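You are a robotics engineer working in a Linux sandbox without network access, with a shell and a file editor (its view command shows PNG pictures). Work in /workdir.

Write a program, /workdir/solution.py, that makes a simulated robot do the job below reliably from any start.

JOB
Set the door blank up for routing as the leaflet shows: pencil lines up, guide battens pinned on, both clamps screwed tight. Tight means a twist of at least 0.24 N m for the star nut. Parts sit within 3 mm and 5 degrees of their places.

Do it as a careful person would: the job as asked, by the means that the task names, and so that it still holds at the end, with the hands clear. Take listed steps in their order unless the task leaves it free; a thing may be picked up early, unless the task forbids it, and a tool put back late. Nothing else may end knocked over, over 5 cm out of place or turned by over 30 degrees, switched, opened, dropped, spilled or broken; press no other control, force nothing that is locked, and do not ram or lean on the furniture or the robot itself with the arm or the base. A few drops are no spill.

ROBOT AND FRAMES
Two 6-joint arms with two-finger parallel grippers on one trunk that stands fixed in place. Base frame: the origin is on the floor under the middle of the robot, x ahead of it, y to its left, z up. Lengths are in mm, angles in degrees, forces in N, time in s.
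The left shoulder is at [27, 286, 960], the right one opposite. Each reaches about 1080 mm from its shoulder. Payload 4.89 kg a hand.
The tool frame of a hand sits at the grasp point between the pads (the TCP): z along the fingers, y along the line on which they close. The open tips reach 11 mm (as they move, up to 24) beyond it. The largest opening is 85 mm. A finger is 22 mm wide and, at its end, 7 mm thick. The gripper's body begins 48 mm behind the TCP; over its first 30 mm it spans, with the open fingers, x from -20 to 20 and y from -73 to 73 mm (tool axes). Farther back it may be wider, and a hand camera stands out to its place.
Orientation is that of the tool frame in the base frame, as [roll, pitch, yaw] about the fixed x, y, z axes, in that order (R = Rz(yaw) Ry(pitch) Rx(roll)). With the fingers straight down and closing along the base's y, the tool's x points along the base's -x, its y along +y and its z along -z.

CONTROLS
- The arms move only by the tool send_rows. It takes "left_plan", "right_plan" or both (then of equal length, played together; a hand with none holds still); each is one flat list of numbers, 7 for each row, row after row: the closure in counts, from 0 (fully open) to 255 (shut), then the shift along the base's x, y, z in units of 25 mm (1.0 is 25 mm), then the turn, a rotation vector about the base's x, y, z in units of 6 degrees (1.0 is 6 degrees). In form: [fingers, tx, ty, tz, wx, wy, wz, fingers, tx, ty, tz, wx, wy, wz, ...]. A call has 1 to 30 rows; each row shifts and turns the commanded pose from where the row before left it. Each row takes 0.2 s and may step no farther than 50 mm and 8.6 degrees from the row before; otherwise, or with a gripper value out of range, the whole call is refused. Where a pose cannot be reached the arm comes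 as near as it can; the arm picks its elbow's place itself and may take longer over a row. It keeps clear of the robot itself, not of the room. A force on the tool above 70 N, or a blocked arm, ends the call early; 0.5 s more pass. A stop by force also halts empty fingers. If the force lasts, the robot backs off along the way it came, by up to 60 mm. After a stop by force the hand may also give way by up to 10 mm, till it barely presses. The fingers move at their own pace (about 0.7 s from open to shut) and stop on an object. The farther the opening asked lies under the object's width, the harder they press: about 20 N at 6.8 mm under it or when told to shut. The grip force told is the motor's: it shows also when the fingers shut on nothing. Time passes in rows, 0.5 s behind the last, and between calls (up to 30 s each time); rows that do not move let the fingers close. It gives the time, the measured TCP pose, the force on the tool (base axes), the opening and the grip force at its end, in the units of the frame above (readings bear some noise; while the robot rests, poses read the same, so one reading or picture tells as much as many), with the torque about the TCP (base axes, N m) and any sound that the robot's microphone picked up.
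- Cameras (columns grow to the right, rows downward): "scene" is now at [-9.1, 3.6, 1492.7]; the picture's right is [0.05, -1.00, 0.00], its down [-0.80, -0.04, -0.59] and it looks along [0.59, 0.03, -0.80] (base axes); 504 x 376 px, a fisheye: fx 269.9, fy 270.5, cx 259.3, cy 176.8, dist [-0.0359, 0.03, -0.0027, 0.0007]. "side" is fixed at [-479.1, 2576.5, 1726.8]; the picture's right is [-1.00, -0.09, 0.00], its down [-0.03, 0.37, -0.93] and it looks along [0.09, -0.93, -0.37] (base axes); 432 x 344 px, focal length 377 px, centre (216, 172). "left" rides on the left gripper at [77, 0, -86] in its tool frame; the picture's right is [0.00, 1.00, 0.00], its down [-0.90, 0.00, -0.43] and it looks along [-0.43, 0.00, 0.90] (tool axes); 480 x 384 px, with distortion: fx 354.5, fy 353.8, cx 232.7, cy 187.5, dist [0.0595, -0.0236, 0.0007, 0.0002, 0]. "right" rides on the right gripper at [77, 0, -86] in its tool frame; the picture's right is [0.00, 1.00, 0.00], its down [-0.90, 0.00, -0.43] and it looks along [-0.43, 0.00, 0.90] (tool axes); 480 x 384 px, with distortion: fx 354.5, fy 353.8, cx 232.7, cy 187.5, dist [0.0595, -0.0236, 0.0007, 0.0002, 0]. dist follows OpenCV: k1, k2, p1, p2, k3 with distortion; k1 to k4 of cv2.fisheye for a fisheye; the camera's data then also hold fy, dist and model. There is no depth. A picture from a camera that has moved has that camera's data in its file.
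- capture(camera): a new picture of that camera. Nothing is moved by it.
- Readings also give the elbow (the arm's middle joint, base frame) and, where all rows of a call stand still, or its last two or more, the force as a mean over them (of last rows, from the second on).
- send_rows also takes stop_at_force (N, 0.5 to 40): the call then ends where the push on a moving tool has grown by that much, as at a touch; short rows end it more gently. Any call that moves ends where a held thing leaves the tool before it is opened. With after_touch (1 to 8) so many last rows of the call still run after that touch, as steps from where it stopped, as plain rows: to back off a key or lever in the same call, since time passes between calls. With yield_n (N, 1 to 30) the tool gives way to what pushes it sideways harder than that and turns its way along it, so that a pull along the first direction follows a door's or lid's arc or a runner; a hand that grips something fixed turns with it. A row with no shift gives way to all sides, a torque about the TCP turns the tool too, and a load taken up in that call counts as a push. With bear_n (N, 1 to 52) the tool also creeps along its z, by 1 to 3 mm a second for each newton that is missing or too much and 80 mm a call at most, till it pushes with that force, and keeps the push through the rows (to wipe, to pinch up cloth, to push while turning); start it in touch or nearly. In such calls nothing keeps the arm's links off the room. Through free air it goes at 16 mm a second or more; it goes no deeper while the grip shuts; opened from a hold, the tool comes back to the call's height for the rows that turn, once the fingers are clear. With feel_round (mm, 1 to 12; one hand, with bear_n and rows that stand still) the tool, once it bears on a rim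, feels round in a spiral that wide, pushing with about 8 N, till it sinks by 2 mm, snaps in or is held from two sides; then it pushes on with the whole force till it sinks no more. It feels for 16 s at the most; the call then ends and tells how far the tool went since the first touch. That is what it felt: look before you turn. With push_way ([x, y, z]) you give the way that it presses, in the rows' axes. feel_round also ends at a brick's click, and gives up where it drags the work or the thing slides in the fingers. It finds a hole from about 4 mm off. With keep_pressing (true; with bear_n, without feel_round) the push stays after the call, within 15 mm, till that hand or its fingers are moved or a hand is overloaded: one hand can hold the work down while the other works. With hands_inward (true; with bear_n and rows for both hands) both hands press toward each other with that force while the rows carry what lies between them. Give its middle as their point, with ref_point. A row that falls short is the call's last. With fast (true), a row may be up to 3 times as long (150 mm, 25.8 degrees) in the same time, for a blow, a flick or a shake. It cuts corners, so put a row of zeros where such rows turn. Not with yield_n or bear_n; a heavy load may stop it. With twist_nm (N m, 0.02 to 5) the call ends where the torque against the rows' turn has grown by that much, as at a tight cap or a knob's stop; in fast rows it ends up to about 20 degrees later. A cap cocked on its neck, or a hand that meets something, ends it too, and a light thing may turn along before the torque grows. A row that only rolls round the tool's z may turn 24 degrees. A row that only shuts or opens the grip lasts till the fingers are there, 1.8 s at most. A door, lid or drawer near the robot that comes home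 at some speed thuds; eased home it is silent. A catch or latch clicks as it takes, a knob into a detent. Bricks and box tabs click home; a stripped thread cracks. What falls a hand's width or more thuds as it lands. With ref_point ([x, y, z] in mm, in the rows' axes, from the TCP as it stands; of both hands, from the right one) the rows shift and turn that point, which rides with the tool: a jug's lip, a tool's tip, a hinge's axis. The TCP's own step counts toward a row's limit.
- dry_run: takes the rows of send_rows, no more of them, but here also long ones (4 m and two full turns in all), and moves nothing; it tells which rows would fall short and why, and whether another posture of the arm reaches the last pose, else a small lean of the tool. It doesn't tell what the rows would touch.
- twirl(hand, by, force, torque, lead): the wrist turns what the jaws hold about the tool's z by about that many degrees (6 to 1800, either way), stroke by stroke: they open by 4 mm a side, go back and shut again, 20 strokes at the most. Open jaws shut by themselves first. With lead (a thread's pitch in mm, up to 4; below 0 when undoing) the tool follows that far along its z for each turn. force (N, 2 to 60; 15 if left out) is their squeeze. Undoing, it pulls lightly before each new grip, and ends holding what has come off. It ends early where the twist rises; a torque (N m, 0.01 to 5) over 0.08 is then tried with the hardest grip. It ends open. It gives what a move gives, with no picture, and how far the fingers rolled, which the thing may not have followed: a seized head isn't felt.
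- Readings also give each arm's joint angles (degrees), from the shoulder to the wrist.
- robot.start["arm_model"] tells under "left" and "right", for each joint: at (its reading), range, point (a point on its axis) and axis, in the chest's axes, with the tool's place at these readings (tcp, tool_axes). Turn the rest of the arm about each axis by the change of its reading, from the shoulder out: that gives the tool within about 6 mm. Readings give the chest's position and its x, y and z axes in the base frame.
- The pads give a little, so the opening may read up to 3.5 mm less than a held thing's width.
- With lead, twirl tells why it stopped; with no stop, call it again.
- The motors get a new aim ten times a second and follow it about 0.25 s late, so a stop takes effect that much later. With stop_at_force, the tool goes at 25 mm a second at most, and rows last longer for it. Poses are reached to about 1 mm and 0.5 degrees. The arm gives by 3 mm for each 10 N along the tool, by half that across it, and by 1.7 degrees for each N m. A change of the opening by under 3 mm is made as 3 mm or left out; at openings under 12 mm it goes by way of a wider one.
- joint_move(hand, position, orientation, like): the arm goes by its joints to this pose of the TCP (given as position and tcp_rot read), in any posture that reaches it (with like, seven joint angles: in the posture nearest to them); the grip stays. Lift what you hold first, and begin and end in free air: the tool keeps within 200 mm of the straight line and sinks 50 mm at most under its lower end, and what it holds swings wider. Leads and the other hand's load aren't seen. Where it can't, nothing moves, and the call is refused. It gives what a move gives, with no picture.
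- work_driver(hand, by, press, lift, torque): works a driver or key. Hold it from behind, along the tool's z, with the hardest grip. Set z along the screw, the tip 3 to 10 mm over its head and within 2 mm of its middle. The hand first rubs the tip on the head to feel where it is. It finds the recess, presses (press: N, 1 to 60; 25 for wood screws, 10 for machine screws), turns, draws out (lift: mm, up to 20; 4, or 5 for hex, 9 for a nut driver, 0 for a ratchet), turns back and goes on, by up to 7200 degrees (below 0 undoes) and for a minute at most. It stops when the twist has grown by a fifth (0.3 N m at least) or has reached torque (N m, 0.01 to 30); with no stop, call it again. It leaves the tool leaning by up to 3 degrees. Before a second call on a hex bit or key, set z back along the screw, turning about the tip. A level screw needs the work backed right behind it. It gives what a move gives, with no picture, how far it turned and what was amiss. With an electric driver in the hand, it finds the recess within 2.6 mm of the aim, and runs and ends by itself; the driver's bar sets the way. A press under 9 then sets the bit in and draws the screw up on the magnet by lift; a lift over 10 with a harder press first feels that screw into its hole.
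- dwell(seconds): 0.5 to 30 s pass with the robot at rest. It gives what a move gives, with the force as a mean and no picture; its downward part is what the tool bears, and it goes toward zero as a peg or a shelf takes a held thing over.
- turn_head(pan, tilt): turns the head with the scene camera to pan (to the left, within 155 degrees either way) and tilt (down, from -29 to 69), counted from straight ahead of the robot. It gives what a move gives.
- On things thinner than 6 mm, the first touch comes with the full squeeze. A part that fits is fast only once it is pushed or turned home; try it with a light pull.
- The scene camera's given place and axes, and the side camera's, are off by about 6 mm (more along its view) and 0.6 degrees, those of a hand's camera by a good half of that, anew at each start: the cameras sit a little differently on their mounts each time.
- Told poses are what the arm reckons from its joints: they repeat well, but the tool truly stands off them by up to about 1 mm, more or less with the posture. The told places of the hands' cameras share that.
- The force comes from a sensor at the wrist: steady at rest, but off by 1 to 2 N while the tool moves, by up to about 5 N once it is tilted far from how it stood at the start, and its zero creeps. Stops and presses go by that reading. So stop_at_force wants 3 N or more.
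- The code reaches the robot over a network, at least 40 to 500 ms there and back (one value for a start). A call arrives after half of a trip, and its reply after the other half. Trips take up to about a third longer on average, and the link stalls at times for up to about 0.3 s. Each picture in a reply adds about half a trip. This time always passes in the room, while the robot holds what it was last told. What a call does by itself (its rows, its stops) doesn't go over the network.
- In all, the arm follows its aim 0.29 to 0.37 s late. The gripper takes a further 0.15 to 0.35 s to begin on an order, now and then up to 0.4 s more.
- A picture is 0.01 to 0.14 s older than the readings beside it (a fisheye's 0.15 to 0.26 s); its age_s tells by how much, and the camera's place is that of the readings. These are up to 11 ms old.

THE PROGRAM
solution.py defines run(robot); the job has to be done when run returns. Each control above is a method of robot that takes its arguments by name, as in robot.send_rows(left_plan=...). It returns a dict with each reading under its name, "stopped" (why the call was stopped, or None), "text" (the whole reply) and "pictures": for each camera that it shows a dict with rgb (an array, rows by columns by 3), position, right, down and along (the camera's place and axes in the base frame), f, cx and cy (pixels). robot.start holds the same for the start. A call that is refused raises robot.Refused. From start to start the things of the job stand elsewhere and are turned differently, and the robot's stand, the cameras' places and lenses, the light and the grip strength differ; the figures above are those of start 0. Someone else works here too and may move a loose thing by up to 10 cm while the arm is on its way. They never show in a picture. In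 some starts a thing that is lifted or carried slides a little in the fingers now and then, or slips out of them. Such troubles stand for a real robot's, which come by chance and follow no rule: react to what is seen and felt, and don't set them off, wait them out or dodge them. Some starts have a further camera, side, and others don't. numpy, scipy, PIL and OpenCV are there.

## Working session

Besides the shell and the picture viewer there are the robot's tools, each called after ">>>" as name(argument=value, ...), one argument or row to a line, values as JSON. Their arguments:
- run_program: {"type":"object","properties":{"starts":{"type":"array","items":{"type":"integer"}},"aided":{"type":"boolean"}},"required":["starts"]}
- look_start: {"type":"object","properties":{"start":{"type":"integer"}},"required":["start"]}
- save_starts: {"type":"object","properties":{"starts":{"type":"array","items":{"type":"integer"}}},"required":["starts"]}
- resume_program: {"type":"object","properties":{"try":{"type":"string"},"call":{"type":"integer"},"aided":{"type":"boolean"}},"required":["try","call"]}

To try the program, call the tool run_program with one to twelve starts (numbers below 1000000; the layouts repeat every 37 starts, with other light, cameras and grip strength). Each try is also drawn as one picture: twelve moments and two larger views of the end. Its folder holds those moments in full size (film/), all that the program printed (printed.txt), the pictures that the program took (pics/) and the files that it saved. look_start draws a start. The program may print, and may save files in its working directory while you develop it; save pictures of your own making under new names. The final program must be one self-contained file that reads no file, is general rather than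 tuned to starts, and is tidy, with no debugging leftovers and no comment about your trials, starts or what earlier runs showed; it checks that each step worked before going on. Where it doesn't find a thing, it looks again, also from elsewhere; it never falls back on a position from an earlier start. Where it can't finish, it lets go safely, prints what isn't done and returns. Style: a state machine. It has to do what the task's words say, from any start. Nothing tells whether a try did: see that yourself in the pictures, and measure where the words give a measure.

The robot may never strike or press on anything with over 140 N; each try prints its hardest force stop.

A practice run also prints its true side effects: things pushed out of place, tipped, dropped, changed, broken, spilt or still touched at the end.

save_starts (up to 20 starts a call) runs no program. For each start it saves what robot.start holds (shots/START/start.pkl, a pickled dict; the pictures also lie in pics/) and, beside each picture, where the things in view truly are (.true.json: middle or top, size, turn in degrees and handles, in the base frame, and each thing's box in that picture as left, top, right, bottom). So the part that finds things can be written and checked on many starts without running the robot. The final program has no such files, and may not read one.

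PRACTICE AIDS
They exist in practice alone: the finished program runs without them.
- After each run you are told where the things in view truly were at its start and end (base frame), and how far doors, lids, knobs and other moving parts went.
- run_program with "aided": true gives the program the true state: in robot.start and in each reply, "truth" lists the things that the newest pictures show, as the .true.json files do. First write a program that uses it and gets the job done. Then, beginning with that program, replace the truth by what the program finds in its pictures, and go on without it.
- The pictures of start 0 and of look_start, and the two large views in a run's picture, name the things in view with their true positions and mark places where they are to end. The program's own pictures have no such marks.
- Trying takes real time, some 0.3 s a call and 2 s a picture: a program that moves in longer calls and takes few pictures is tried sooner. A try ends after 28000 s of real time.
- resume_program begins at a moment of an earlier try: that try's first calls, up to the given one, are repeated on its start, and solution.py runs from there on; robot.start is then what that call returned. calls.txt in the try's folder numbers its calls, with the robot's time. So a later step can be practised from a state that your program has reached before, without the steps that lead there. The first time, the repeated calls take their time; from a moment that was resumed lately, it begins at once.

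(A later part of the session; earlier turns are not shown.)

>>> run_program(
  starts=[113,115,118,121,126,143,145,146,147,130,132,111],
  aided=true,
)

```text
start 113: the program ran to its end; ended at 1235 s after 464 calls; force stops 0; side effects: none; picture: runs/029_start113/film.png
truly, at the start (base frame, mm): door blank middle [915.0, 314.0, 768.0], turned -2.0 degrees; guide pin middle [607.0, 250.0, 747.0], turned 105.0 degrees; guide pin middle [766.0, 175.0, 747.0], turned 83.0 degrees; guide pin middle [752.0, 445.0, 747.0], turned 64.0 degrees; guide pin middle [741.0, 331.0, 747.0], turned 148.0 degrees; backing strip middle [686.0, 97.0, 749.0], turned -88.0 degrees; long guide batten middle [852.0, -269.0, 748.0], turned -9.0 degrees; short guide batten middle [959.0, -414.0, 748.0], turned -78.0 degrees; clamp bar middle [645.0, -505.0, 746.0], turned 54.0 degrees; backing strip middle [662.0, -195.0, 749.0], turned -83.0 degrees; long guide batten middle [847.0, -330.0, 748.0], turned 0.0 degrees; short guide batten middle [927.0, -553.0, 748.0], turned 127.0 degrees; clamp bar middle [773.0, -405.0, 746.0], turned -93.0 degrees; star nut middle [710.0, -390.0, 750.0], turned -20.0 degrees; star nut middle [797.0, -480.0, 750.0], turned -178.0 degrees; guide pin block middle [670.0, 315.0, 751.0], turned -90.0 degrees
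truly, at the end (base frame, mm): door blank middle [840.0, -41.0, 779.0], turned -90.0 degrees; guide pin middle [767.0, 67.0, 795.0], turned 42.0 degrees; guide pin middle [912.0, 68.0, 795.0], turned 79.0 degrees; guide pin middle [913.0, -149.0, 795.0], turned 71.0 degrees; backing strip middle [783.0, -40.0, 764.0], turned -90.0 degrees; long guide batten middle [766.0, -40.0, 793.0], turned -90.0 degrees; short guide batten middle [840.0, 67.0, 793.0], turned -90.0 degrees; clamp bar middle [840.0, -187.0, 807.0], turned 90.0 degrees; backing strip middle [897.0, -41.0, 764.0], turned -90.0 degrees; long guide batten middle [913.0, -41.0, 793.0], turned 90.0 degrees; short guide batten middle [840.0, -148.0, 793.0], turned -90.0 degrees; clamp bar middle [840.0, 105.0, 807.0], turned 90.0 degrees; star nut middle [840.0, 106.0, 823.0], turned -2.0 degrees; star nut middle [840.0, -186.0, 823.0], turned 135.0 degrees
truly, parts that move: green box right inner wall turns from 90 (shut) to 0 (open) degrees: 0 at the start, 0 to 0 on the way, 0 at the end
seated 15 calls 464 real 2012 [] caught 0

start 115: the program ran to its end; ended at 1286 s after 506 calls; force stops 0; side effects: none; picture: runs/029_start115/film.png
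truly, at the start (base frame, mm): door blank middle [965.0, 345.0, 768.0], turned 3.0 degrees; guide pin middle [805.0, 250.0, 747.0], turned -66.0 degrees; guide pin middle [655.0, 409.0, 747.0], turned 20.0 degrees; guide pin middle [690.0, 241.0, 747.0], turned -145.0 degrees; guide pin middle [637.0, 497.0, 747.0], turned -143.0 degrees; backing strip middle [649.0, 143.0, 749.0], turned -89.0 degrees; long guide batten middle [862.0, -247.0, 748.0], turned 2.0 degrees; short guide batten middle [908.0, -345.0, 748.0], turned -91.0 degrees; clamp bar middle [782.0, -460.0, 746.0], turned -23.0 degrees; backing strip middle [667.0, -147.0, 749.0], turned -89.0 degrees; long guide batten middle [773.0, -298.0, 748.0], turned 1.0 degrees; short guide batten middle [952.0, -404.0, 748.0], turned -82.0 degrees; clamp bar middle [977.0, -491.0, 746.0], turned 115.0 degrees; star nut middle [699.0, -369.0, 750.0], turned 60.0 degrees; star nut middle [669.0, -496.0, 750.0], turned -23.0 degrees; guide pin block middle [767.0, 338.0, 751.0], turned -67.0 degrees
truly, at the end (base frame, mm): door blank middle [840.0, 10.0, 779.0], turned -90.0 degrees; guide pin middle [767.0, 118.0, 795.0], turned -144.0 degrees; guide pin middle [913.0, -98.0, 795.0], turned 67.0 degrees; guide pin middle [913.0, 118.0, 795.0], turned 86.0 degrees; backing strip middle [897.0, 10.0, 764.0], turned -90.0 degrees; long guide batten middle [767.0, 10.0, 793.0], turned 90.0 degrees; short guide batten middle [840.0, 118.0, 793.0], turned -90.0 degrees; clamp bar middle [840.0, 156.0, 807.0], turned 90.0 degrees; backing strip middle [783.0, 10.0, 764.0], turned -90.0 degrees; long guide batten middle [914.0, 10.0, 793.0], turned 90.0 degrees; short guide batten middle [840.0, -98.0,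 793.0], turned -90.0 degrees; clamp bar middle [840.0, -136.0, 807.0], turned -90.0 degrees; star nut middle [840.0, 156.0, 823.0], turned 73.0 degrees; star nut middle [840.0, -136.0, 823.0], turned 30.0 degrees
truly, parts that move: green box right inner wall turns from 90 (shut) to 0 (open) degrees: 0 at the start, 0 to 0 on the way, 0 at the end; green box right front ear turns from 90 (shut) to 0 (open) degrees: -0 at the start, -0 to -0 on the way, -0 at the end
seated 15 calls 506 real 2173 ['the star nut would not go into its seat ;'] caught 3

start 118: the program ran to its end; ended at 1255 s after 480 calls; force stops 0; side effects: none; picture: runs/029_start118/film.png
truly, at the start (base frame, mm): door blank middle [850.0, 301.0, 768.0], turned 13.0 degrees; guide pin middle [733.0, 164.0, 747.0], turned 134.0 degrees; guide pin middle [603.0, 270.0, 747.0], turned 159.0 degrees; guide pin middle [685.0, 445.0, 747.0], turned -73.0 degrees; guide pin middle [857.0, 209.0, 747.0], turned 55.0 degrees; backing strip middle [656.0, 102.0, 749.0], turned -86.0 degrees; long guide batten middle [880.0, -278.0, 748.0], turned -178.0 degrees; short guide batten middle [973.0, -403.0, 748.0], turned -88.0 degrees; clamp bar middle [654.0, -394.0, 746.0], turned -1.0 degrees; backing strip middle [642.0, -170.0, 749.0], turned -91.0 degrees; long guide batten middle [833.0, -326.0, 748.0], turned -1.0 degrees; short guide batten middle [957.0, -534.0, 748.0], turned -12.0 degrees; clamp bar middle [748.0, -408.0, 746.0], turned -70.0 degrees; star nut middle [619.0, -476.0, 750.0], turned 19.0 degrees; star nut middle [781.0, -571.0, 750.0], turned 9.0 degrees; guide pin block middle [670.0, 315.0, 751.0], turned -90.0 degrees
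truly, at the end (base frame, mm): door blank middle [840.0, -41.0, 779.0], turned 90.0 degrees; guide pin middle [767.0, 67.0, 795.0], turned 80.0 degrees; guide pin middle [914.0, -149.0, 795.0], turned 73.0 degrees; guide pin middle [913.0, 68.0, 795.0], turned 87.0 degrees; backing strip middle [783.0, -41.0, 764.0], turned -90.0 degrees; long guide batten middle [767.0, -41.0, 793.0], turned -90.0 degrees; short guide batten middle [839.0, 67.0, 793.0], turned -90.0 degrees; clamp bar middle [840.0, 105.0, 807.0], turned 90.0 degrees; backing strip middle [896.0, -41.0, 764.0], turned -90.0 degrees; long guide batten middle [913.0, -41.0, 793.0], turned 90.0 degrees; short guide batten middle [840.0, -149.0, 793.0], turned 90.0 degrees; clamp bar middle [841.0, -187.0, 807.0], turned 90.0 degrees; star nut middle [840.0, 106.0, 823.0], turned 64.0 degrees; star nut middle [840.0, -186.0, 823.0], turned 19.0 degrees
truly, parts that move: green box right inner wall turns from 90 (shut) to 0 (open) degrees: 0 at the start, 0 to 0 on the way, 0 at the end
seated 15 calls 480 real 2039 [] caught 1

start 121: the program ran to its end; ended at 191 s after 96 calls; force stops 0; side effects: none; picture: runs/029_start121/film.png
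truly, at the start (base frame, mm): door blank middle [850.0, 275.0, 768.0], turned 0.0 degrees; guide pin middle [824.0, 408.0, 747.0], turned -170.0 degrees; guide pin middle [956.0, 162.0, 747.0], turned 154.0 degrees; guide pin middle [598.0, 89.0, 747.0], turned 57.0 degrees; guide pin middle [658.0, 425.0, 747.0], turned -115.0 degrees; backing strip middle [670.0, 95.0, 749.0], turned -90.0 degrees; long guide batten middle [837.0, -277.0, 748.0], turned -4.0 degrees; short guide batten middle [696.0, -488.0, 748.0], turned -177.0 degrees; clamp bar middle [898.0, -539.0, 746.0], turned 99.0 degrees; backing strip middle [652.0, -179.0, 749.0], turned -94.0 degrees; long guide batten middle [799.0, -336.0, 748.0], turned 0.0 degrees; short guide batten middle [977.0, -416.0, 748.0], turned -63.0 degrees; clamp bar middle [749.0, -424.0, 746.0], turned -101.0 degrees; star nut middle [633.0, -489.0, 750.0], turned -59.0 degrees; star nut middle [815.0, -467.0, 750.0], turned 155.0 degrees; guide pin block middle [670.0, 315.0, 751.0], turned -90.0 degrees
truly, at the end (base frame, mm): door blank middle [848.0, 275.0, 768.0], turned 0.0 degrees; backing strip middle [783.0, -40.0, 764.0], turned -90.0 degrees; long guide batten middle [837.0, -277.0, 748.0], turned -4.0 degrees; short guide batten middle [696.0, -488.0, 748.0], turned -177.0 degrees; clamp bar middle [898.0, -539.0, 746.0], turned 99.0 degrees; backing strip middle [896.0, -40.0, 764.0], turned -90.0 degrees; long guide batten middle [799.0, -336.0, 748.0], turned 0.0 degrees; short guide batten middle [977.0, -416.0, 748.0], turned -63.0 degrees; clamp bar middle [749.0, -424.0, 746.0], turned -101.0 degrees; star nut middle [633.0, -489.0, 750.0], turned -59.0 degrees; star nut middle [815.0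, -467.0, 750.0], turned 155.0 degrees
Gave up: there was no place to lay the door blank down
Not done: 1 x door blank
Not done: 2 x long batten
Not done: 2 x short batten
Not done: 4 x guide pin
Not done: 2 x clamp bar
Not done: 2 x star nut
seated 2 calls 96 real 353 ['there was no way to the seat of the door blank ;', 'there was no place to lay the door blank down ;', 'there was no place to lay the door blank down ;', 'there was no place to lay the door blank down ;', 'there was no place to lay the door blank down ;', 'there was no place to lay the door blank down ;', 'there was no place to lay the door blank down ;', 'there was no place to lay the door blank down ;'] caught 0

start 126: the program ran to its end; ended at 1544 s after 503 calls; force stops 0; side effects: none; picture: runs/029_start126/film.png
truly, at the start (base frame, mm): door blank middle [865.0, 266.0, 768.0], turned -9.0 degrees; guide pin middle [727.0, 57.0, 747.0], turned -173.0 degrees; guide pin middle [701.0, 237.0, 747.0], turned 26.0 degrees; guide pin middle [655.0, 438.0, 747.0], turned 49.0 degrees; guide pin middle [772.0, 439.0, 747.0], turned 109.0 degrees; backing strip middle [670.0, 95.0, 749.0], turned -90.0 degrees; long guide batten middle [935.0, -265.0, 748.0], turned 1.0 degrees; short guide batten middle [908.0, -395.0, 748.0], turned -82.0 degrees; clamp bar middle [659.0, -414.0, 746.0], turned 40.0 degrees; backing strip middle [663.0, -210.0, 749.0], turned -83.0 degrees; long guide batten middle [913.0, -325.0, 748.0], turned 6.0 degrees; short guide batten middle [1018.0, -470.0, 748.0], turned -93.0 degrees; clamp bar middle [701.0, -518.0, 746.0], turned -130.0 degrees; star nut middle [737.0, -417.0, 750.0], turned -151.0 degrees; star nut middle [928.0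, -526.0, 750.0], turned 146.0 degrees; guide pin block middle [670.0, 315.0, 751.0], turned -90.0 degrees
truly, at the end (base frame, mm): door blank middle [841.0, -40.0, 779.0], turned -90.0 degrees; guide pin middle [767.0, 68.0, 795.0], turned 92.0 degrees; guide pin middle [913.0, 68.0, 795.0], turned 56.0 degrees; guide pin middle [913.0, -149.0, 795.0], turned 68.0 degrees; backing strip middle [783.0, -40.0, 764.0], turned -90.0 degrees; long guide batten middle [767.0, -41.0, 793.0], turned 90.0 degrees; short guide batten middle [840.0, 67.0, 793.0], turned -90.0 degrees; clamp bar middle [840.0, 105.0, 807.0], turned 90.0 degrees; backing strip middle [897.0, -40.0, 764.0], turned -90.0 degrees; long guide batten middle [913.0, -41.0, 793.0], turned 90.0 degrees; short guide batten middle [840.0, -149.0, 793.0], turned -90.0 degrees; clamp bar middle [840.0, -187.0, 807.0], turned -90.0 degrees; star nut middle [840.0, 106.0, 823.0], turned -113.0 degrees; star nut middle [840.0, -186.0, 823.0], turned 153.0 degrees
truly, parts that move: green box right inner wall turns from 90 (shut) to 0 (open) degrees: 0 at the start, 0 to 0 on the way, 0 at the end
seated 15 calls 503 real 2458 ['the right arm was stopped on its way ;'] caught 2

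start 143: the program ran to its end; ended at 1347 s after 462 calls; force stops 0; side effects: none; picture: runs/029_start143/film.png
truly, at the start (base frame, mm): door blank middle [865.0, 265.0, 768.0], turned -5.0 degrees; guide pin middle [782.0, 472.0, 747.0], turned 60.0 degrees; guide pin middle [744.0, 405.0, 747.0], turned 110.0 degrees; guide pin middle [612.0, 322.0, 747.0], turned -42.0 degrees; guide pin middle [713.0, 468.0, 747.0], turned 91.0 degrees; backing strip middle [661.0, 109.0, 749.0], turned -90.0 degrees; long guide batten middle [852.0, -291.0, 748.0], turned 2.0 degrees; short guide batten middle [798.0, -558.0, 748.0], turned -83.0 degrees; clamp bar middle [667.0, -441.0, 746.0], turned 12.0 degrees; backing strip middle [674.0, -186.0, 749.0], turned -83.0 degrees; long guide batten middle [855.0, -334.0, 748.0], turned 0.0 degrees; short guide batten middle [1001.0, -475.0, 748.0], turned 35.0 degrees; clamp bar middle [742.0, -413.0, 746.0], turned -85.0 degrees; star nut middle [651.0, -367.0, 750.0], turned -139.0 degrees; star nut middle [797.0, -412.0, 750.0], turned 36.0 degrees; guide pin block middle [670.0, 315.0, 751.0], turned -90.0 degrees
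truly, at the end (base frame, mm): door blank middle [841.0, -40.0, 779.0], turned -90.0 degrees; guide pin middle [767.0, 68.0, 795.0], turned 79.0 degrees; guide pin middle [914.0, 68.0, 795.0], turned 59.0 degrees; guide pin middle [913.0, -147.0, 795.0], turned 72.0 degrees; backing strip middle [896.0, -40.0, 764.0], turned 90.0 degrees; long guide batten middle [767.0, -40.0, 793.0], turned 90.0 degrees; short guide batten middle [840.0, -148.0, 793.0], turned 90.0 degrees; clamp bar middle [840.0, 105.0, 807.0], turned 90.0 degrees; backing strip middle [783.0, -40.0, 764.0], turned -90.0 degrees; long guide batten middle [914.0, -40.0, 793.0], turned 90.0 degrees; short guide batten middle [841.0, 68.0, 793.0], turned 90.0 degrees; clamp bar middle [840.0, -187.0, 807.0], turned 90.0 degrees; star nut middle [840.0, 106.0, 823.0], turned -110.0 degrees; star nut middle [840.0, -186.0, 823.0], turned 19.0 degrees
truly, parts that move: green box right inner wall turns from 90 (shut) to 0 (open) degrees: 0 at the start, 0 to 0 on the way, 0 at the end
seated 15 calls 462 real 2219 [] caught 0

start 145: the program ran to its end; ended at 1298 s after 485 calls; force stops 0; side effects: none; picture: runs/029_start145/film.png
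truly, at the start (base frame, mm): door blank middle [931.0, 273.0, 768.0], turned 0.0 degrees; guide pin middle [759.0, 346.0, 747.0], turned -171.0 degrees; guide pin middle [789.0, 265.0, 747.0], turned 133.0 degrees; guide pin middle [671.0, 468.0, 747.0], turned -145.0 degrees; guide pin middle [830.0, 408.0, 747.0], turned -136.0 degrees; backing strip middle [674.0, 101.0, 749.0], turned -83.0 degrees; long guide batten middle [855.0, -280.0, 748.0], turned 0.0 degrees; short guide batten middle [910.0, -393.0, 748.0], turned -85.0 degrees; clamp bar middle [668.0, -472.0, 746.0], turned -49.0 degrees; backing strip middle [665.0, -176.0, 749.0], turned -80.0 degrees; long guide batten middle [835.0, -332.0, 748.0], turned -1.0 degrees; short guide batten middle [875.0, -520.0, 748.0], turned -166.0 degrees; clamp bar middle [761.0, -428.0, 746.0], turned -91.0 degrees; star nut middle [657.0, -367.0, 750.0], turned -164.0 degrees; star nut middle [746.0, -511.0, 750.0], turned 140.0 degrees; guide pin block middle [670.0, 315.0, 751.0], turned -90.0 degrees
truly, at the end (base frame, mm): door blank middle [840.0, -40.0, 779.0], turned 90.0 degrees; guide pin middle [913.0, -148.0, 795.0], turned 55.0 degrees; guide pin middle [767.0, -148.0, 795.0], turned 42.0 degrees; guide pin middle [913.0, 68.0, 795.0], turned 79.0 degrees; guide pin middle [767.0, 68.0, 795.0], turned -148.0 degrees; backing strip middle [897.0, -40.0, 764.0], turned 90.0 degrees; long guide batten middle [767.0, -40.0, 793.0], turned 90.0 degrees; short guide batten middle [840.0, -148.0, 793.0], turned -90.0 degrees; clamp bar middle [840.0, 105.0, 807.0], turned 90.0 degrees; backing strip middle [783.0, -40.0, 764.0], turned -90.0 degrees; long guide batten middle [913.0, -41.0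, 793.0], turned 90.0 degrees; short guide batten middle [840.0, 67.0, 793.0], turned -90.0 degrees; clamp bar middle [840.0, -187.0, 807.0], turned 90.0 degrees; star nut middle [840.0, 106.0, 823.0], turned -169.0 degrees; star nut middle [840.0, -186.0, 823.0], turned 139.0 degrees
truly, parts that move: green box right inner wall turns from 90 (shut) to 0 (open) degrees: 0 at the start, 0 to 0 on the way, 0 at the end
seated 15 calls 485 real 2118 ['the right arm was stopped on its way ;', 'the left arm was stopped on its way ;'] caught 0

start 146: the program ran to its end; ended at 885 s after 460 calls; force stops 0; side effects: none; picture: runs/029_start146/film.png
truly, at the start (base frame, mm): door blank middle [865.0, 256.0, 768.0], turned 4.0 degrees; guide pin middle [754.0, 479.0, 747.0], turned 50.0 degrees; guide pin middle [630.0, 237.0, 747.0], turned 153.0 degrees; backing strip middle [659.0, 79.0, 749.0], turned -89.0 degrees; long guide batten middle [926.0, -269.0, 748.0], turned 5.0 degrees; short guide batten middle [886.0, -381.0, 748.0], turned -82.0 degrees; clamp bar middle [937.0, -560.0, 746.0], turned -10.0 degrees; backing strip middle [664.0, -175.0, 749.0], turned -89.0 degrees; long guide batten middle [832.0, -324.0, 748.0], turned -2.0 degrees; short guide batten middle [893.0, -489.0, 748.0], turned -98.0 degrees; clamp bar middle [768.0, -555.0, 746.0], turned -174.0 degrees; star nut middle [737.0, -489.0, 750.0], turned -7.0 degrees; star nut middle [700.0, -411.0, 750.0], turned 55.0 degrees; guide pin block middle [670.0, 315.0, 751.0], turned -90.0 degrees
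truly, at the end (base frame, mm): door blank middle [840.0, -40.0, 779.0], turned 90.0 degrees; guide pin middle [913.0, -148.0, 795.0], turned 46.0 degrees; guide pin middle [913.0, 68.0, 795.0], turned 120.0 degrees; backing strip middle [783.0, -40.0, 764.0], turned -90.0 degrees; long guide batten middle [767.0, -40.0, 793.0], turned 90.0 degrees; short guide batten middle [840.0, -148.0, 793.0], turned -90.0 degrees; clamp bar middle [937.0, -560.0, 746.0], turned -10.0 degrees; backing strip middle [897.0, -40.0, 764.0], turned -90.0 degrees; long guide batten middle [913.0, -40.0, 793.0], turned 90.0 degrees; short guide batten middle [840.0, 68.0, 793.0], turned -90.0 degrees; clamp bar middle [768.0, -555.0, 746.0], turned -174.0 degrees; star nut middle [737.0, -489.0, 750.0], turned -7.0 degrees; star nut middle [700.0, -411.0, 750.0], turned 55.0 degrees
Gave up: no grip was found for a guide pin
Not done: 1 x guide pin
Not done: 2 x clamp bar
Not done: 2 x star nut
seated 10 calls 460 real 1527 ['the long batten has moved ;'] caught 0

start 147: the program ran to its end; ended at 1280 s after 486 calls; force stops 0; side effects: none; picture: runs/029_start147/film.png
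truly, at the start (base frame, mm): door blank middle [844.0, 287.0, 768.0], turned -3.0 degrees; guide pin middle [612.0, 326.0, 747.0], turned 126.0 degrees; guide pin middle [668.0, 501.0, 747.0], turned -143.0 degrees; guide pin middle [722.0, 160.0, 747.0], turned -179.0 degrees; guide pin middle [611.0, 250.0, 747.0], turned -1.0 degrees; backing strip middle [670.0, 145.0, 749.0], turned -90.0 degrees; long guide batten middle [972.0, -118.0, 748.0], turned 96.0 degrees; short guide batten middle [920.0, -473.0, 748.0], turned -91.0 degrees; clamp bar middle [732.0, -374.0, 746.0], turned -108.0 degrees; backing strip middle [672.0, -121.0, 749.0], turned -86.0 degrees; long guide batten middle [829.0, -290.0, 748.0], turned 0.0 degrees; short guide batten middle [893.0, -366.0, 748.0], turned 89.0 degrees; clamp bar middle [753.0, -500.0, 746.0], turned 152.0 degrees; star nut middle [629.0, -288.0, 750.0], turned 30.0 degrees; star nut middle [639.0, -405.0, 750.0], turned -20.0 degrees; guide pin block middle [670.0, 365.0, 751.0], turned -90.0 degrees
truly, at the end (base frame, mm): door blank middle [840.0, 10.0, 779.0], turned -90.0 degrees; guide pin middle [913.0, 118.0, 795.0], turned 72.0 degrees; guide pin middle [767.0, 118.0, 795.0], turned 75.0 degrees; backing strip middle [783.0, 9.0, 764.0], turned -90.0 degrees; long guide batten middle [767.0, 10.0, 793.0], turned -90.0 degrees; short guide batten middle [840.0, -98.0, 793.0], turned -90.0 degrees; clamp bar middle [840.0, 155.0, 807.0], turned 90.0 degrees; backing strip middle [897.0, 9.0, 764.0], turned -90.0 degrees; long guide batten middle [913.0, 10.0, 793.0], turned 90.0 degrees; short guide batten middle [841.0, 118.0, 793.0], turned 90.0 degrees; clamp bar middle [841.0, -137.0,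 807.0], turned -90.0 degrees; star nut middle [840.0, 156.0, 823.0], turned 18.0 degrees; star nut middle [840.0, -136.0, 823.0], turned -36.0 degrees
truly, parts that move: green box right inner wall turns from 90 (shut) to 0 (open) degrees: 0 at the start, 0 to 0 on the way, 0 at the end
seated 15 calls 486 real 2166 ["the jig's edges don't match in the left hand's pictu"] caught 0

start 130: the program ran to its end; ended at 1390 s after 513 calls; force stops 0; side effects: none; picture: runs/029_start130/film.png
truly, at the start (base frame, mm): door blank middle [933.0, 287.0, 768.0], turned 6.0 degrees; guide pin middle [613.0, 150.0, 747.0], turned -136.0 degrees; guide pin middle [787.0, 169.0, 747.0], turned 73.0 degrees; guide pin middle [721.0, 321.0, 747.0], turned 157.0 degrees; backing strip middle [686.0, 93.0, 749.0], turned -84.0 degrees; long guide batten middle [833.0, -258.0, 748.0], turned 3.0 degrees; short guide batten middle [909.0, -373.0, 748.0], turned -91.0 degrees; clamp bar middle [664.0, -343.0, 746.0], turned 0.0 degrees; backing strip middle [652.0, -166.0, 749.0], turned -90.0 degrees; long guide batten middle [862.0, -326.0, 748.0], turned 3.0 degrees; short guide batten middle [919.0, -435.0, 748.0], turned -77.0 degrees; clamp bar middle [706.0, -475.0, 746.0], turned -106.0 degrees; star nut middle [781.0, -412.0, 750.0], turned 58.0 degrees; guide pin block middle [670.0, 315.0, 751.0], turned -90.0 degrees
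truly, at the end (base frame, mm): door blank middle [840.0, -41.0, 779.0], turned 90.0 degrees; guide pin middle [912.0, 68.0, 795.0], turned 104.0 degrees; guide pin middle [767.0, 68.0, 795.0], turned 58.0 degrees; guide pin middle [913.0, -148.0, 795.0], turned 80.0 degrees; guide pin middle [767.0, -149.0, 795.0], turned 52.0 degrees; backing strip middle [784.0, -40.0, 764.0], turned -90.0 degrees; long guide batten middle [767.0, -41.0, 793.0], turned 90.0 degrees; short guide batten middle [840.0, 68.0, 793.0], turned -90.0 degrees; clamp bar middle [840.0, 105.0, 807.0], turned 90.0 degrees; backing strip middle [896.0, -40.0, 764.0], turned -90.0 degrees; long guide batten middle [913.0, -40.0, 793.0], turned 90.0 degrees; short guide batten middle [840.0, -148.0, 793.0], turned -90.0 degrees; clamp bar middle [840.0, -187.0, 807.0], turned 90.0 degrees; star nut middle [840.0, 106.0, 823.0], turned 67.0 degrees; star nut middle [840.0, -186.0, 823.0], turned -47.0 degrees
truly, parts that move: green box right inner wall turns from 90 (shut) to 0 (open) degrees: 0 at the start, 0 to 0 on the way, 0 at the end
seated 15 calls 513 real 2306 ['the long batten slipped out ;', 'the grip on the guide pin missed ;', 'the grip on the guide pin missed ;'] caught 0

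start 132: the program ran to its end; ended at 1221 s after 497 calls; force stops 0; side effects: none; picture: runs/029_start132/film.png
truly, at the start (base frame, mm): door blank middle [922.0, 286.0, 768.0], turned -5.0 degrees; guide pin middle [752.0, 470.0, 747.0], turned -155.0 degrees; guide pin middle [730.0, 416.0, 747.0], turned -58.0 degrees; guide pin middle [611.0, 279.0, 747.0], turned 161.0 degrees; guide pin middle [756.0, 352.0, 747.0], turned -84.0 degrees; backing strip middle [642.0, 107.0, 749.0], turned -90.0 degrees; long guide batten middle [839.0, -261.0, 748.0], turned -4.0 degrees; short guide batten middle [899.0, -389.0, 748.0], turned -88.0 degrees; clamp bar middle [687.0, -524.0, 746.0], turned -74.0 degrees; backing strip middle [670.0, -170.0, 749.0], turned -90.0 degrees; long guide batten middle [877.0, -333.0, 748.0], turned 6.0 degrees; short guide batten middle [1085.0, -457.0, 748.0], turned -60.0 degrees; clamp bar middle [806.0, -454.0, 746.0], turned 40.0 degrees; star nut middle [640.0, -331.0, 750.0], turned -21.0 degrees; guide pin block middle [670.0, 315.0, 751.0], turned -90.0 degrees
truly, at the end (base frame, mm): door blank middle [841.0, -41.0, 779.0], turned -90.0 degrees; guide pin middle [913.0, -148.0, 795.0], turned 78.0 degrees; guide pin middle [913.0, 68.0, 795.0], turned 78.0 degrees; guide pin middle [767.0, -148.0, 795.0], turned 59.0 degrees; guide pin middle [767.0, 68.0, 795.0], turned 30.0 degrees; backing strip middle [896.0, -40.0, 764.0], turned -90.0 degrees; long guide batten middle [767.0, -40.0, 793.0], turned 90.0 degrees; short guide batten middle [840.0, 68.0, 793.0], turned -90.0 degrees; clamp bar middle [840.0, 105.0, 807.0], turned 90.0 degrees; backing strip middle [783.0,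 -40.0, 764.0], turned -90.0 degrees; long guide batten middle [913.0, -40.0, 793.0], turned 90.0 degrees; short guide batten middle [840.0, -148.0, 793.0], turned -90.0 degrees; clamp bar middle [840.0, -186.0, 807.0], turned 90.0 degrees; star nut middle [840.0, 106.0, 823.0], turned 0.0 degrees; star nut middle [840.0, -186.0, 823.0], turned -40.0 degrees
truly, parts that move: green box right inner wall turns from 90 (shut) to 0 (open) degrees: 0 at the start, 0 to 0 on the way, 0 at the end; green box right outer wall turns from 90 (shut) to 0 (open) degrees: -0 at the start, -0 to -0 on the way, -0 at the end
seated 15 calls 497 real 2056 ['the long batten has moved ;', 'the star nut has moved ;'] caught 0

start 111: the program ran to its end; ended at 1248 s after 490 calls; force stops 0; side effects: none; picture: runs/029_start111/film.png
truly, at the start (base frame, mm): door blank middle [858.0, 323.0, 768.0], turned -5.0 degrees; guide pin middle [765.0, 482.0, 747.0], turned -157.0 degrees; guide pin middle [627.0, 273.0, 747.0], turned 13.0 degrees; guide pin middle [620.0, 96.0, 747.0], turned 32.0 degrees; guide pin middle [627.0, 343.0, 747.0], turned -170.0 degrees; backing strip middle [694.0, 86.0, 749.0], turned -84.0 degrees; long guide batten middle [910.0, -270.0, 748.0], turned -5.0 degrees; short guide batten middle [936.0, -402.0, 748.0], turned -90.0 degrees; clamp bar middle [991.0, -496.0, 746.0], turned 104.0 degrees; backing strip middle [675.0, -249.0, 749.0], turned -87.0 degrees; long guide batten middle [845.0, -336.0, 748.0], turned -6.0 degrees; short guide batten middle [863.0, -537.0, 748.0], turned -163.0 degrees; clamp bar middle [671.0, -566.0, 746.0], turned -178.0 degrees; star nut middle [626.0, -415.0, 750.0], turned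 -157.0 degrees; star nut middle [734.0, -429.0, 750.0], turned -133.0 degrees; guide pin block middle [670.0, 315.0, 751.0], turned -90.0 degrees
truly, at the end (base frame, mm): door blank middle [841.0, -40.0, 779.0], turned -90.0 degrees; guide pin middle [914.0, 68.0, 795.0], turned 67.0 degrees; guide pin middle [768.0, 68.0, 795.0], turned 108.0 degrees; guide pin middle [914.0, -148.0, 795.0], turned 74.0 degrees; guide pin middle [767.0, -148.0, 795.0], turned 58.0 degrees; backing strip middle [783.0, -40.0, 764.0], turned -90.0 degrees; long guide batten middle [767.0, -40.0, 793.0], turned 90.0 degrees; short guide batten middle [841.0, 68.0, 793.0], turned -90.0 degrees; clamp bar middle [841.0, 106.0, 807.0], turned -90.0 degrees; backing strip middle [896.0, -41.0, 764.0], turned -90.0 degrees; long guide batten middle [913.0, -40.0, 793.0], turned 90.0 degrees; short guide batten middle [840.0, -148.0, 793.0], turned -90.0 degrees; clamp bar middle [840.0, -187.0, 807.0], turned -90.0 degrees; star nut middle [840.0, -186.0, 823.0], turned -152.0 degrees; star nut middle [840.0, 106.0, 823.0], turned -99.0 degrees
truly, parts that move: green box right inner wall turns from 90 (shut) to 0 (open) degrees: 0 at the start, 0 to 0 on the way, 0 at the end
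seated 15 calls 490 real 2060 [] caught 0
```

```bash
cd /workdir; python3 - <<'EOF'
t=open('runs/029_start121/log.txt').read(); i=t.index('door blank'); print(t[:700]); print(t[i-30:i+1100])
print()
t=open('runs/029_start146/log.txt').read(); print(t[:600]); i=t.index('NO GRIP'); print(t[i-1500:i+2500])
EOF
```

```text
[find_wall] #0; [survey] #1; #2; #3; #4; #5; #6; #7; #8; #9; #10; #11; left [3.88 3.48 -2.04] (839.1, -40.9, 754.7; yaw -0.30, lean 0.00) 0.70; #12; #13; #14; right [-0.46 0.66 -5.03] (840.6, -40.7, 756.1; yaw -0.04, lean 0.00) 0.90; 740.36 -661.00 596.00 16; 
[choose@33] right backing strip at (652.3, -179.6, 740.4; yaw 86.44, lean 0.00) 0 [86.44 -0. 0. ] cost 0.5 (57.0, 0.0, 0.0; yaw 90.00, lean 0.00); [approach] #15; #16; backing strip at (652.5, -179.4, 740.4; yaw 86.35, lean 0.00) [0.24 0.2 -0.31] [86.35 -0. 0. ] 74.00; [grasp] at [-0.7 0.3 -0.2][-0.4 0.03 -0.25]; width 56.00 [-0.1 -0.2 0.9]; [carry] #17; in hand [0.1 -0.1 -0.2][0.28 0.02 0. ] 1.00; [seat] #18; in hand [0.2 -0.3 0.8][0.
06] [0.98]; 
[choose@82] left door blank at (849.7, 274.8, 762.6; yaw -0.01, lean 0.00) 0 [-90.01 -0. 0. ] cost 0.2 (0.0, 0.0, 18.0; yaw 90.00, lean 0.00); [approach] #29; #30; door blank at (847.4, 273.6, 761.4; yaw 0.10, lean 0.00) [-2.32 -0.23 -0.34] [-89.9 -0. 0. ] 42.50; [grasp] at [0.3 0.4 -0.1][-0. 0.2 0.3]; width 26.80 [0.3 0. 1. ]; [carry] #31; in hand [-0.3 -0.4 2.7][-4.54 -0.56 0.06] 0.60; no way (847.3, 274.2, 817.0; yaw 90.40, lean 179.80) (840.1, -40.3, 828.9; yaw 179.63, lean 175.42); SETBACK there was no way to the seat of the door blank ; [recover] [lay_down] SETBACK there was no place to lay the door blank down ; [recover] [lay_down] SETBACK there was no place to lay the door blank down ; [recover] [lay_down] SETBACK there was no place to lay the door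 blank down ; [recover] [lay_down] SETBACK there was no place to lay the door blank down ; [recover] [lay_down] SETBACK there was no place to lay the door blank down ; [recover] [lay_down] SETBACK there was no place to lay the door blank down ; [recover] [lay_down] SETBACK there was no place to lay the door blank down ; [recover] [lay_down] SETBACK 

[find_wall] #0; [survey] #1; #2; #3; #4; #5; #6; #7; #8; #9; #10; #11; left [-0.52 0.14 4.6 ] (839.7, -40.2, 755.3; yaw -0.02, lean 0.00) 0.93; #12; #13; #14; right [-1.57 4.27 1.46] (840.0, -40.0, 755.6; yaw 0.01, lean 0.00) 0.88; 740.47 -659.00 596.00 16; 
[choose@33] right backing strip at (663.8, -175.7, 740.3; yaw 90.92, lean 0.00) 0 [90.92 8. 0. ] cost 0.6 (57.0, 0.0, 0.0; yaw 90.00, lean 0.00); [approach] #15; #16; backing strip at (664.2, -175.4, 740.3; yaw 90.96, lean 0.00) [0.39 -0.09 -0.21] [90.96 8. -0. ] 74.00; [grasp] at [0.6 -0.3 0.1][0.3 -0.09 0.02]; width 56.00 [-0.4 -0.3 1.3]
9]; [carry] [insert] #79; in hand [-0.1 -0.3 -0.5][-2.45 1.02 -0. ] 0.89; jig [0.2 0. 0.3][0. 0. 0.08] 0.87; 0 True [0.4 -0.4 0.5][0.05 0.05 -0.08] [0.5 0.9 1.1]; #80; in hand [0. -0. -0.][0.33 0.03 -0. ] 0.91; miss [0.35 -0.41 0.36] [0.55 -0.19 0.49]; [release] [push_home] pushed True [0.03 -0.02 -1.28] [0.4 0.8 5.5]; [check] #81; #82; SIGHT guide pin 0 [0.2 0.1 -0.6][0.06 -0.09 0. ] [0.97 0.97 0.97 0.97 0.52 0.51]; 
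[choose@284] right guide pin at (633.0, 242.0, 747.2; yaw 65.34, lean 90.00) 0 [65.34 -0. 0. ] cost 4.1 None; [approach] #83; #84; guide pin at (633.1, 242.2, 747.1; yaw 64.88, lean 90.00) [-0.41 0.16 -0.06] [64.88 -0. 0. ] 24; [grasp] at [0.3 0.8 0.1][0.1 -0.27 -0.28]; width 6.10 [-0.2 0.6 1.2]; [lay_down] 
[choose@298] left guide pin at (666.1, 200.0, 747.5; yaw 0.00, lean 90.00) 0 [0. -45. 0.] cost 0.0 (-73.0, -108.0, 46.0; yaw 0.00, lean 0.00); [approach] #85; #86; guide pin at (665.9, 196.0, 747.5; yaw 1.30, lean 90.00) [0.15 0.19 -0.08] [1.3 -45. 0. ] 32; [grasp] at [0.4 0.8 -0. ][-0.28 0.09 0.08]; width 13.70 [-0.5 0.4 -0.8]; [carry] [insert] #87; in hand [0. -0.1 -0.4][-0.57 -0.49 -0.02] 0.97; jig [-0.1 0. 0.1][0. 0. 0.05] 0.92; 0 True [0. -0.4 0.2][-0.09 -0.24 -0.14] [0.9 1.5 0.4]; #88; in hand [0.1 0. 0. ][-0.37 -0.28 -0. ] 0.97; miss [0.21 -0.3 0.25] [0.67 -0.24 0.41]; [release] [push_home] pushed True [0.33 -0.19 -0.83] [0.5 1.7 5.6]; [check] #89; #90; SIGHT guide pin 0 [0.2 -0.3 1. ][-0.38 -0.53 -0.01] [0.91 0.91 0.91 0.91 0.92 0.92]; 
[choose@325] NO GRIP; [search] #91; #92; #93; #94; #95; #96; #97; #98; 740.47 -659.00 596.00 17; 
[choose@343] NO GRIP; [search] #99; #100; #101; #102; #103; #104; #105; #106; 740.47 -659.00 596.00 17; 
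[choose@361] left guide pin at (953.2, 54.1, 747.5; yaw 80.91, lean 90.00) 0 [-9.09 15. -0. ] cost 10.5 None; [approach] #107; [check] #108; #109; SIGHT guide pin 0 (952.4, 54.0, 747.3; yaw 75.50, lean 90.00) [0.71]; 
[choose@367] NO GRIP; [search] #110; #111; #112; #113; #114; #115; #116; #117; 740.47 -659.00 596.00 17; 
[choose@386] NO GRIP; [search] #118; #119; #120; #121; #122; #123; #124; #125; 740.47 -659.00 596.00 17; 
[choose@404] NO GRIP; [search] #126; #127; #128; #129; #130; #131; #132; #133; 740.47 -659.00 596.00 17; 
[choose@422] NO GRIP; [search] #134; #135; #136; #137; #138; #139; #140; #141; 740.47 -659.00 596.00 17; 
[choose@440] NO GRIP; [search] #142; #143; #144; #145; #146; #147; #148; #149; 740.47 -659.00 596.00 17; 
[choose@458] NO GRIP; [give_up] [park] [report]
```

```bash
cd /workdir && cat show.py; python3 show.py runs/029_start121 '[9,10,11,29,30,31]' 3 1.0; cp v/a.png v/a1.png; python3 show.py runs/029_start146 '[107,108,109]' 3 1.2; cp v/a.png v/a2.png; grep -o 'left \[[^;]*;' runs/02[79]*/log.txt | cut -c6-120;  grep -o 'right \[[^;]*;' runs/02[79]*/log.txt | cut -c6-120
```

```text
import sys
exec(open('dev.py').read())
def sheet(ims,name,cols=3,f=1.0):
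    out=[]
    for i,im in ims:
        im=cv2.resize(im[::-1,::-1,::-1],None,fx=f,fy=f,interpolation=cv2.INTER_AREA if f<1 else cv2.INTER_CUBIC); cv2.putText(im,str(i),(5,20),0,0.6,(0,255,255),2); out.append(im)
    grid(out,name,cols)
if __name__=='__main__':
    S=shots(sys.argv[1]); idx=[i for i in eval(sys.argv[2]) if i<len(S)]
    sheet([('%d %s'%(i,S[i]['tag']),S[i]['rgb']) for i in idx],'v/a.png',int(sys.argv[3]),float(sys.argv[4]))
027_start1/log.txt:left [1.44 3.41 -1.51] (840.5, -40.0, 755.4;
027_start14/log.txt:left [-0.73 3.05 5.1 ] (840.1, -39.8, 755.0;
027_start16/log.txt:left [-0.51 -4.97 -0.98] (839.8, -40.5, 756.0;
027_start18/log.txt:left [-1.16 0.26 -1.94] (839.7, -39.9, 755.6;
027_start19/log.txt:left [0.37 0.62 3.31] (840.1, -40.6, 755.6;
027_start20/log.txt:left [-3.61 -0.98 4.13] (839.7, 10.0, 754.8;
027_start21/log.txt:left [0.38 -3.24 5.53] (840.1, -39.8, 754.2;
027_start23/log.txt:left [-0.83 4.99 -4.06] (840.4, -39.9, 754.2;
027_start25/log.txt:left [2.83 -5.04 -1.76] (841.0, -39.3, 754.7;
027_start27/log.txt:left [-1.33 0.35 5.74] (840.0, -40.8, 755.7;
027_start30/log.txt:left [3.64 1.88 -7.2 ] (840.0, -40.3, 755.0;
027_start31/log.txt:left [-2.09 1.58 2.19] (840.2, -39.9, 754.6;
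029_start111/log.txt:left [-3.12 -1.21 1.17] (840.7, -40.8, 755.7;
029_start113/log.txt:left [2.46 -1.78 0.18] (840.2, -40.7, 756.1;
029_start115/log.txt:left [-4.87 -1.41 5.24] (840.0, 10.2, 755.1;
029_start118/log.txt:left [-0.38 -2.04 2.76] (840.1, -39.9, 754.6;
029_start121/log.txt:left [3.88 3.48 -2.04] (839.1, -40.9, 754.7;
029_start126/log.txt:left [0.88 -1.52 -3.13] (840.4, -40.2, 755.4;
029_start130/log.txt:left [3.76 4.87 -0.12] (839.1, -41.0, 755.5;
029_start132/log.txt:left [-3.11 0.88 -2.99] (840.2, -40.1, 755.4;
029_start143/log.txt:left [2.03 -0.07 -3.3 ] (840.6, -40.0, 756.1;
029_start145/log.txt:left [3.17 -1.2 1.66] (840.0, -39.2, 754.6;
029_start146/log.txt:left [-0.52 0.14 4.6 ] (839.7, -40.2, 755.3;
029_start147/log.txt:left [-1.5 -1.94 0.87] (1236.4, -23.6, 756.3;
029_start147/log.txt:left [-1.2 -1.81 1.2 ] (840.6, 10.4, 755.7;
027_start1/log.txt:right [-0.23 0.05 -5.35] (839.9, -40.4, 755.7;
027_start14/log.txt:right [-0.58 0.72 7.99] (840.0, -40.2, 756.1;
027_start16/log.txt:right [2.96 0.3 -1.85] (839.8, -40.5, 756.8;
027_start18/log.txt:right [-0.73 0.11 -0.39] (839.5, -39.5, 755.1;
027_start19/log.txt:right [2.2 -1.02 -0.68] (839.3, -39.5, 755.3;
027_start20/log.txt:right [0.14 -0.64 -5.89] (839.7, 10.0, 755.5;
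027_start21/log.txt:right [-0.13 1.86 -0.32] (839.7, -39.7, 755.7;
027_start23/log.txt:right [2.43 -0.31 -1.98] (840.1, -40.9, 755.2;
027_start25/log.txt:right [-0.14 -1. 0.66] (840.1, -39.7, 755.4;
027_start27/log.txt:right [1.44 0.64 2.36] (839.8, -40.6, 755.5;
027_start30/log.txt:right [-4.51 -0.59 5.81] (839.7, -40.5, 755.6;
027_start31/log.txt:right [-2.31 2.06 3.73] (840.5, -39.7, 755.4;
029_start111/log.txt:right [-5.15 -1.2 1.48] (840.2, -40.3, 755.6;
029_start113/log.txt:right [-2.02 1.87 -5.18] (840.2, -40.5, 755.8;
029_start115/log.txt:right [-2.61 0.99 -2.64] (840.0, 10.0, 755.6;
029_start118/log.txt:right [2.57 0.39 -2.58] (839.3, -40.1, 754.7;
029_start121/log.txt:right [-0.46 0.66 -5.03] (840.6, -40.7, 756.1;
029_start126/log.txt:right [2.9 1.24 1.08] (839.3, -40.3, 755.4;
029_start130/log.txt:right [-0.51 0.03 1.57] (840.1, -40.4, 755.9;
029_start132/log.txt:right [-0.57 -0.3 -1.25] (838.7, -39.9, 754.5;
029_start143/log.txt:right [0.99 -0.01 -5.08] (839.8, -40.1, 755.6;
029_start145/log.txt:right [0.12 -1.26 1.14] (840.0, -39.9, 755.8;
029_start146/log.txt:right [-1.57 4.27 1.46] (840.0, -40.0, 755.6;
029_start147/log.txt:right [4.98 0.63 -2.65] (840.6, 9.1, 756.2;
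```

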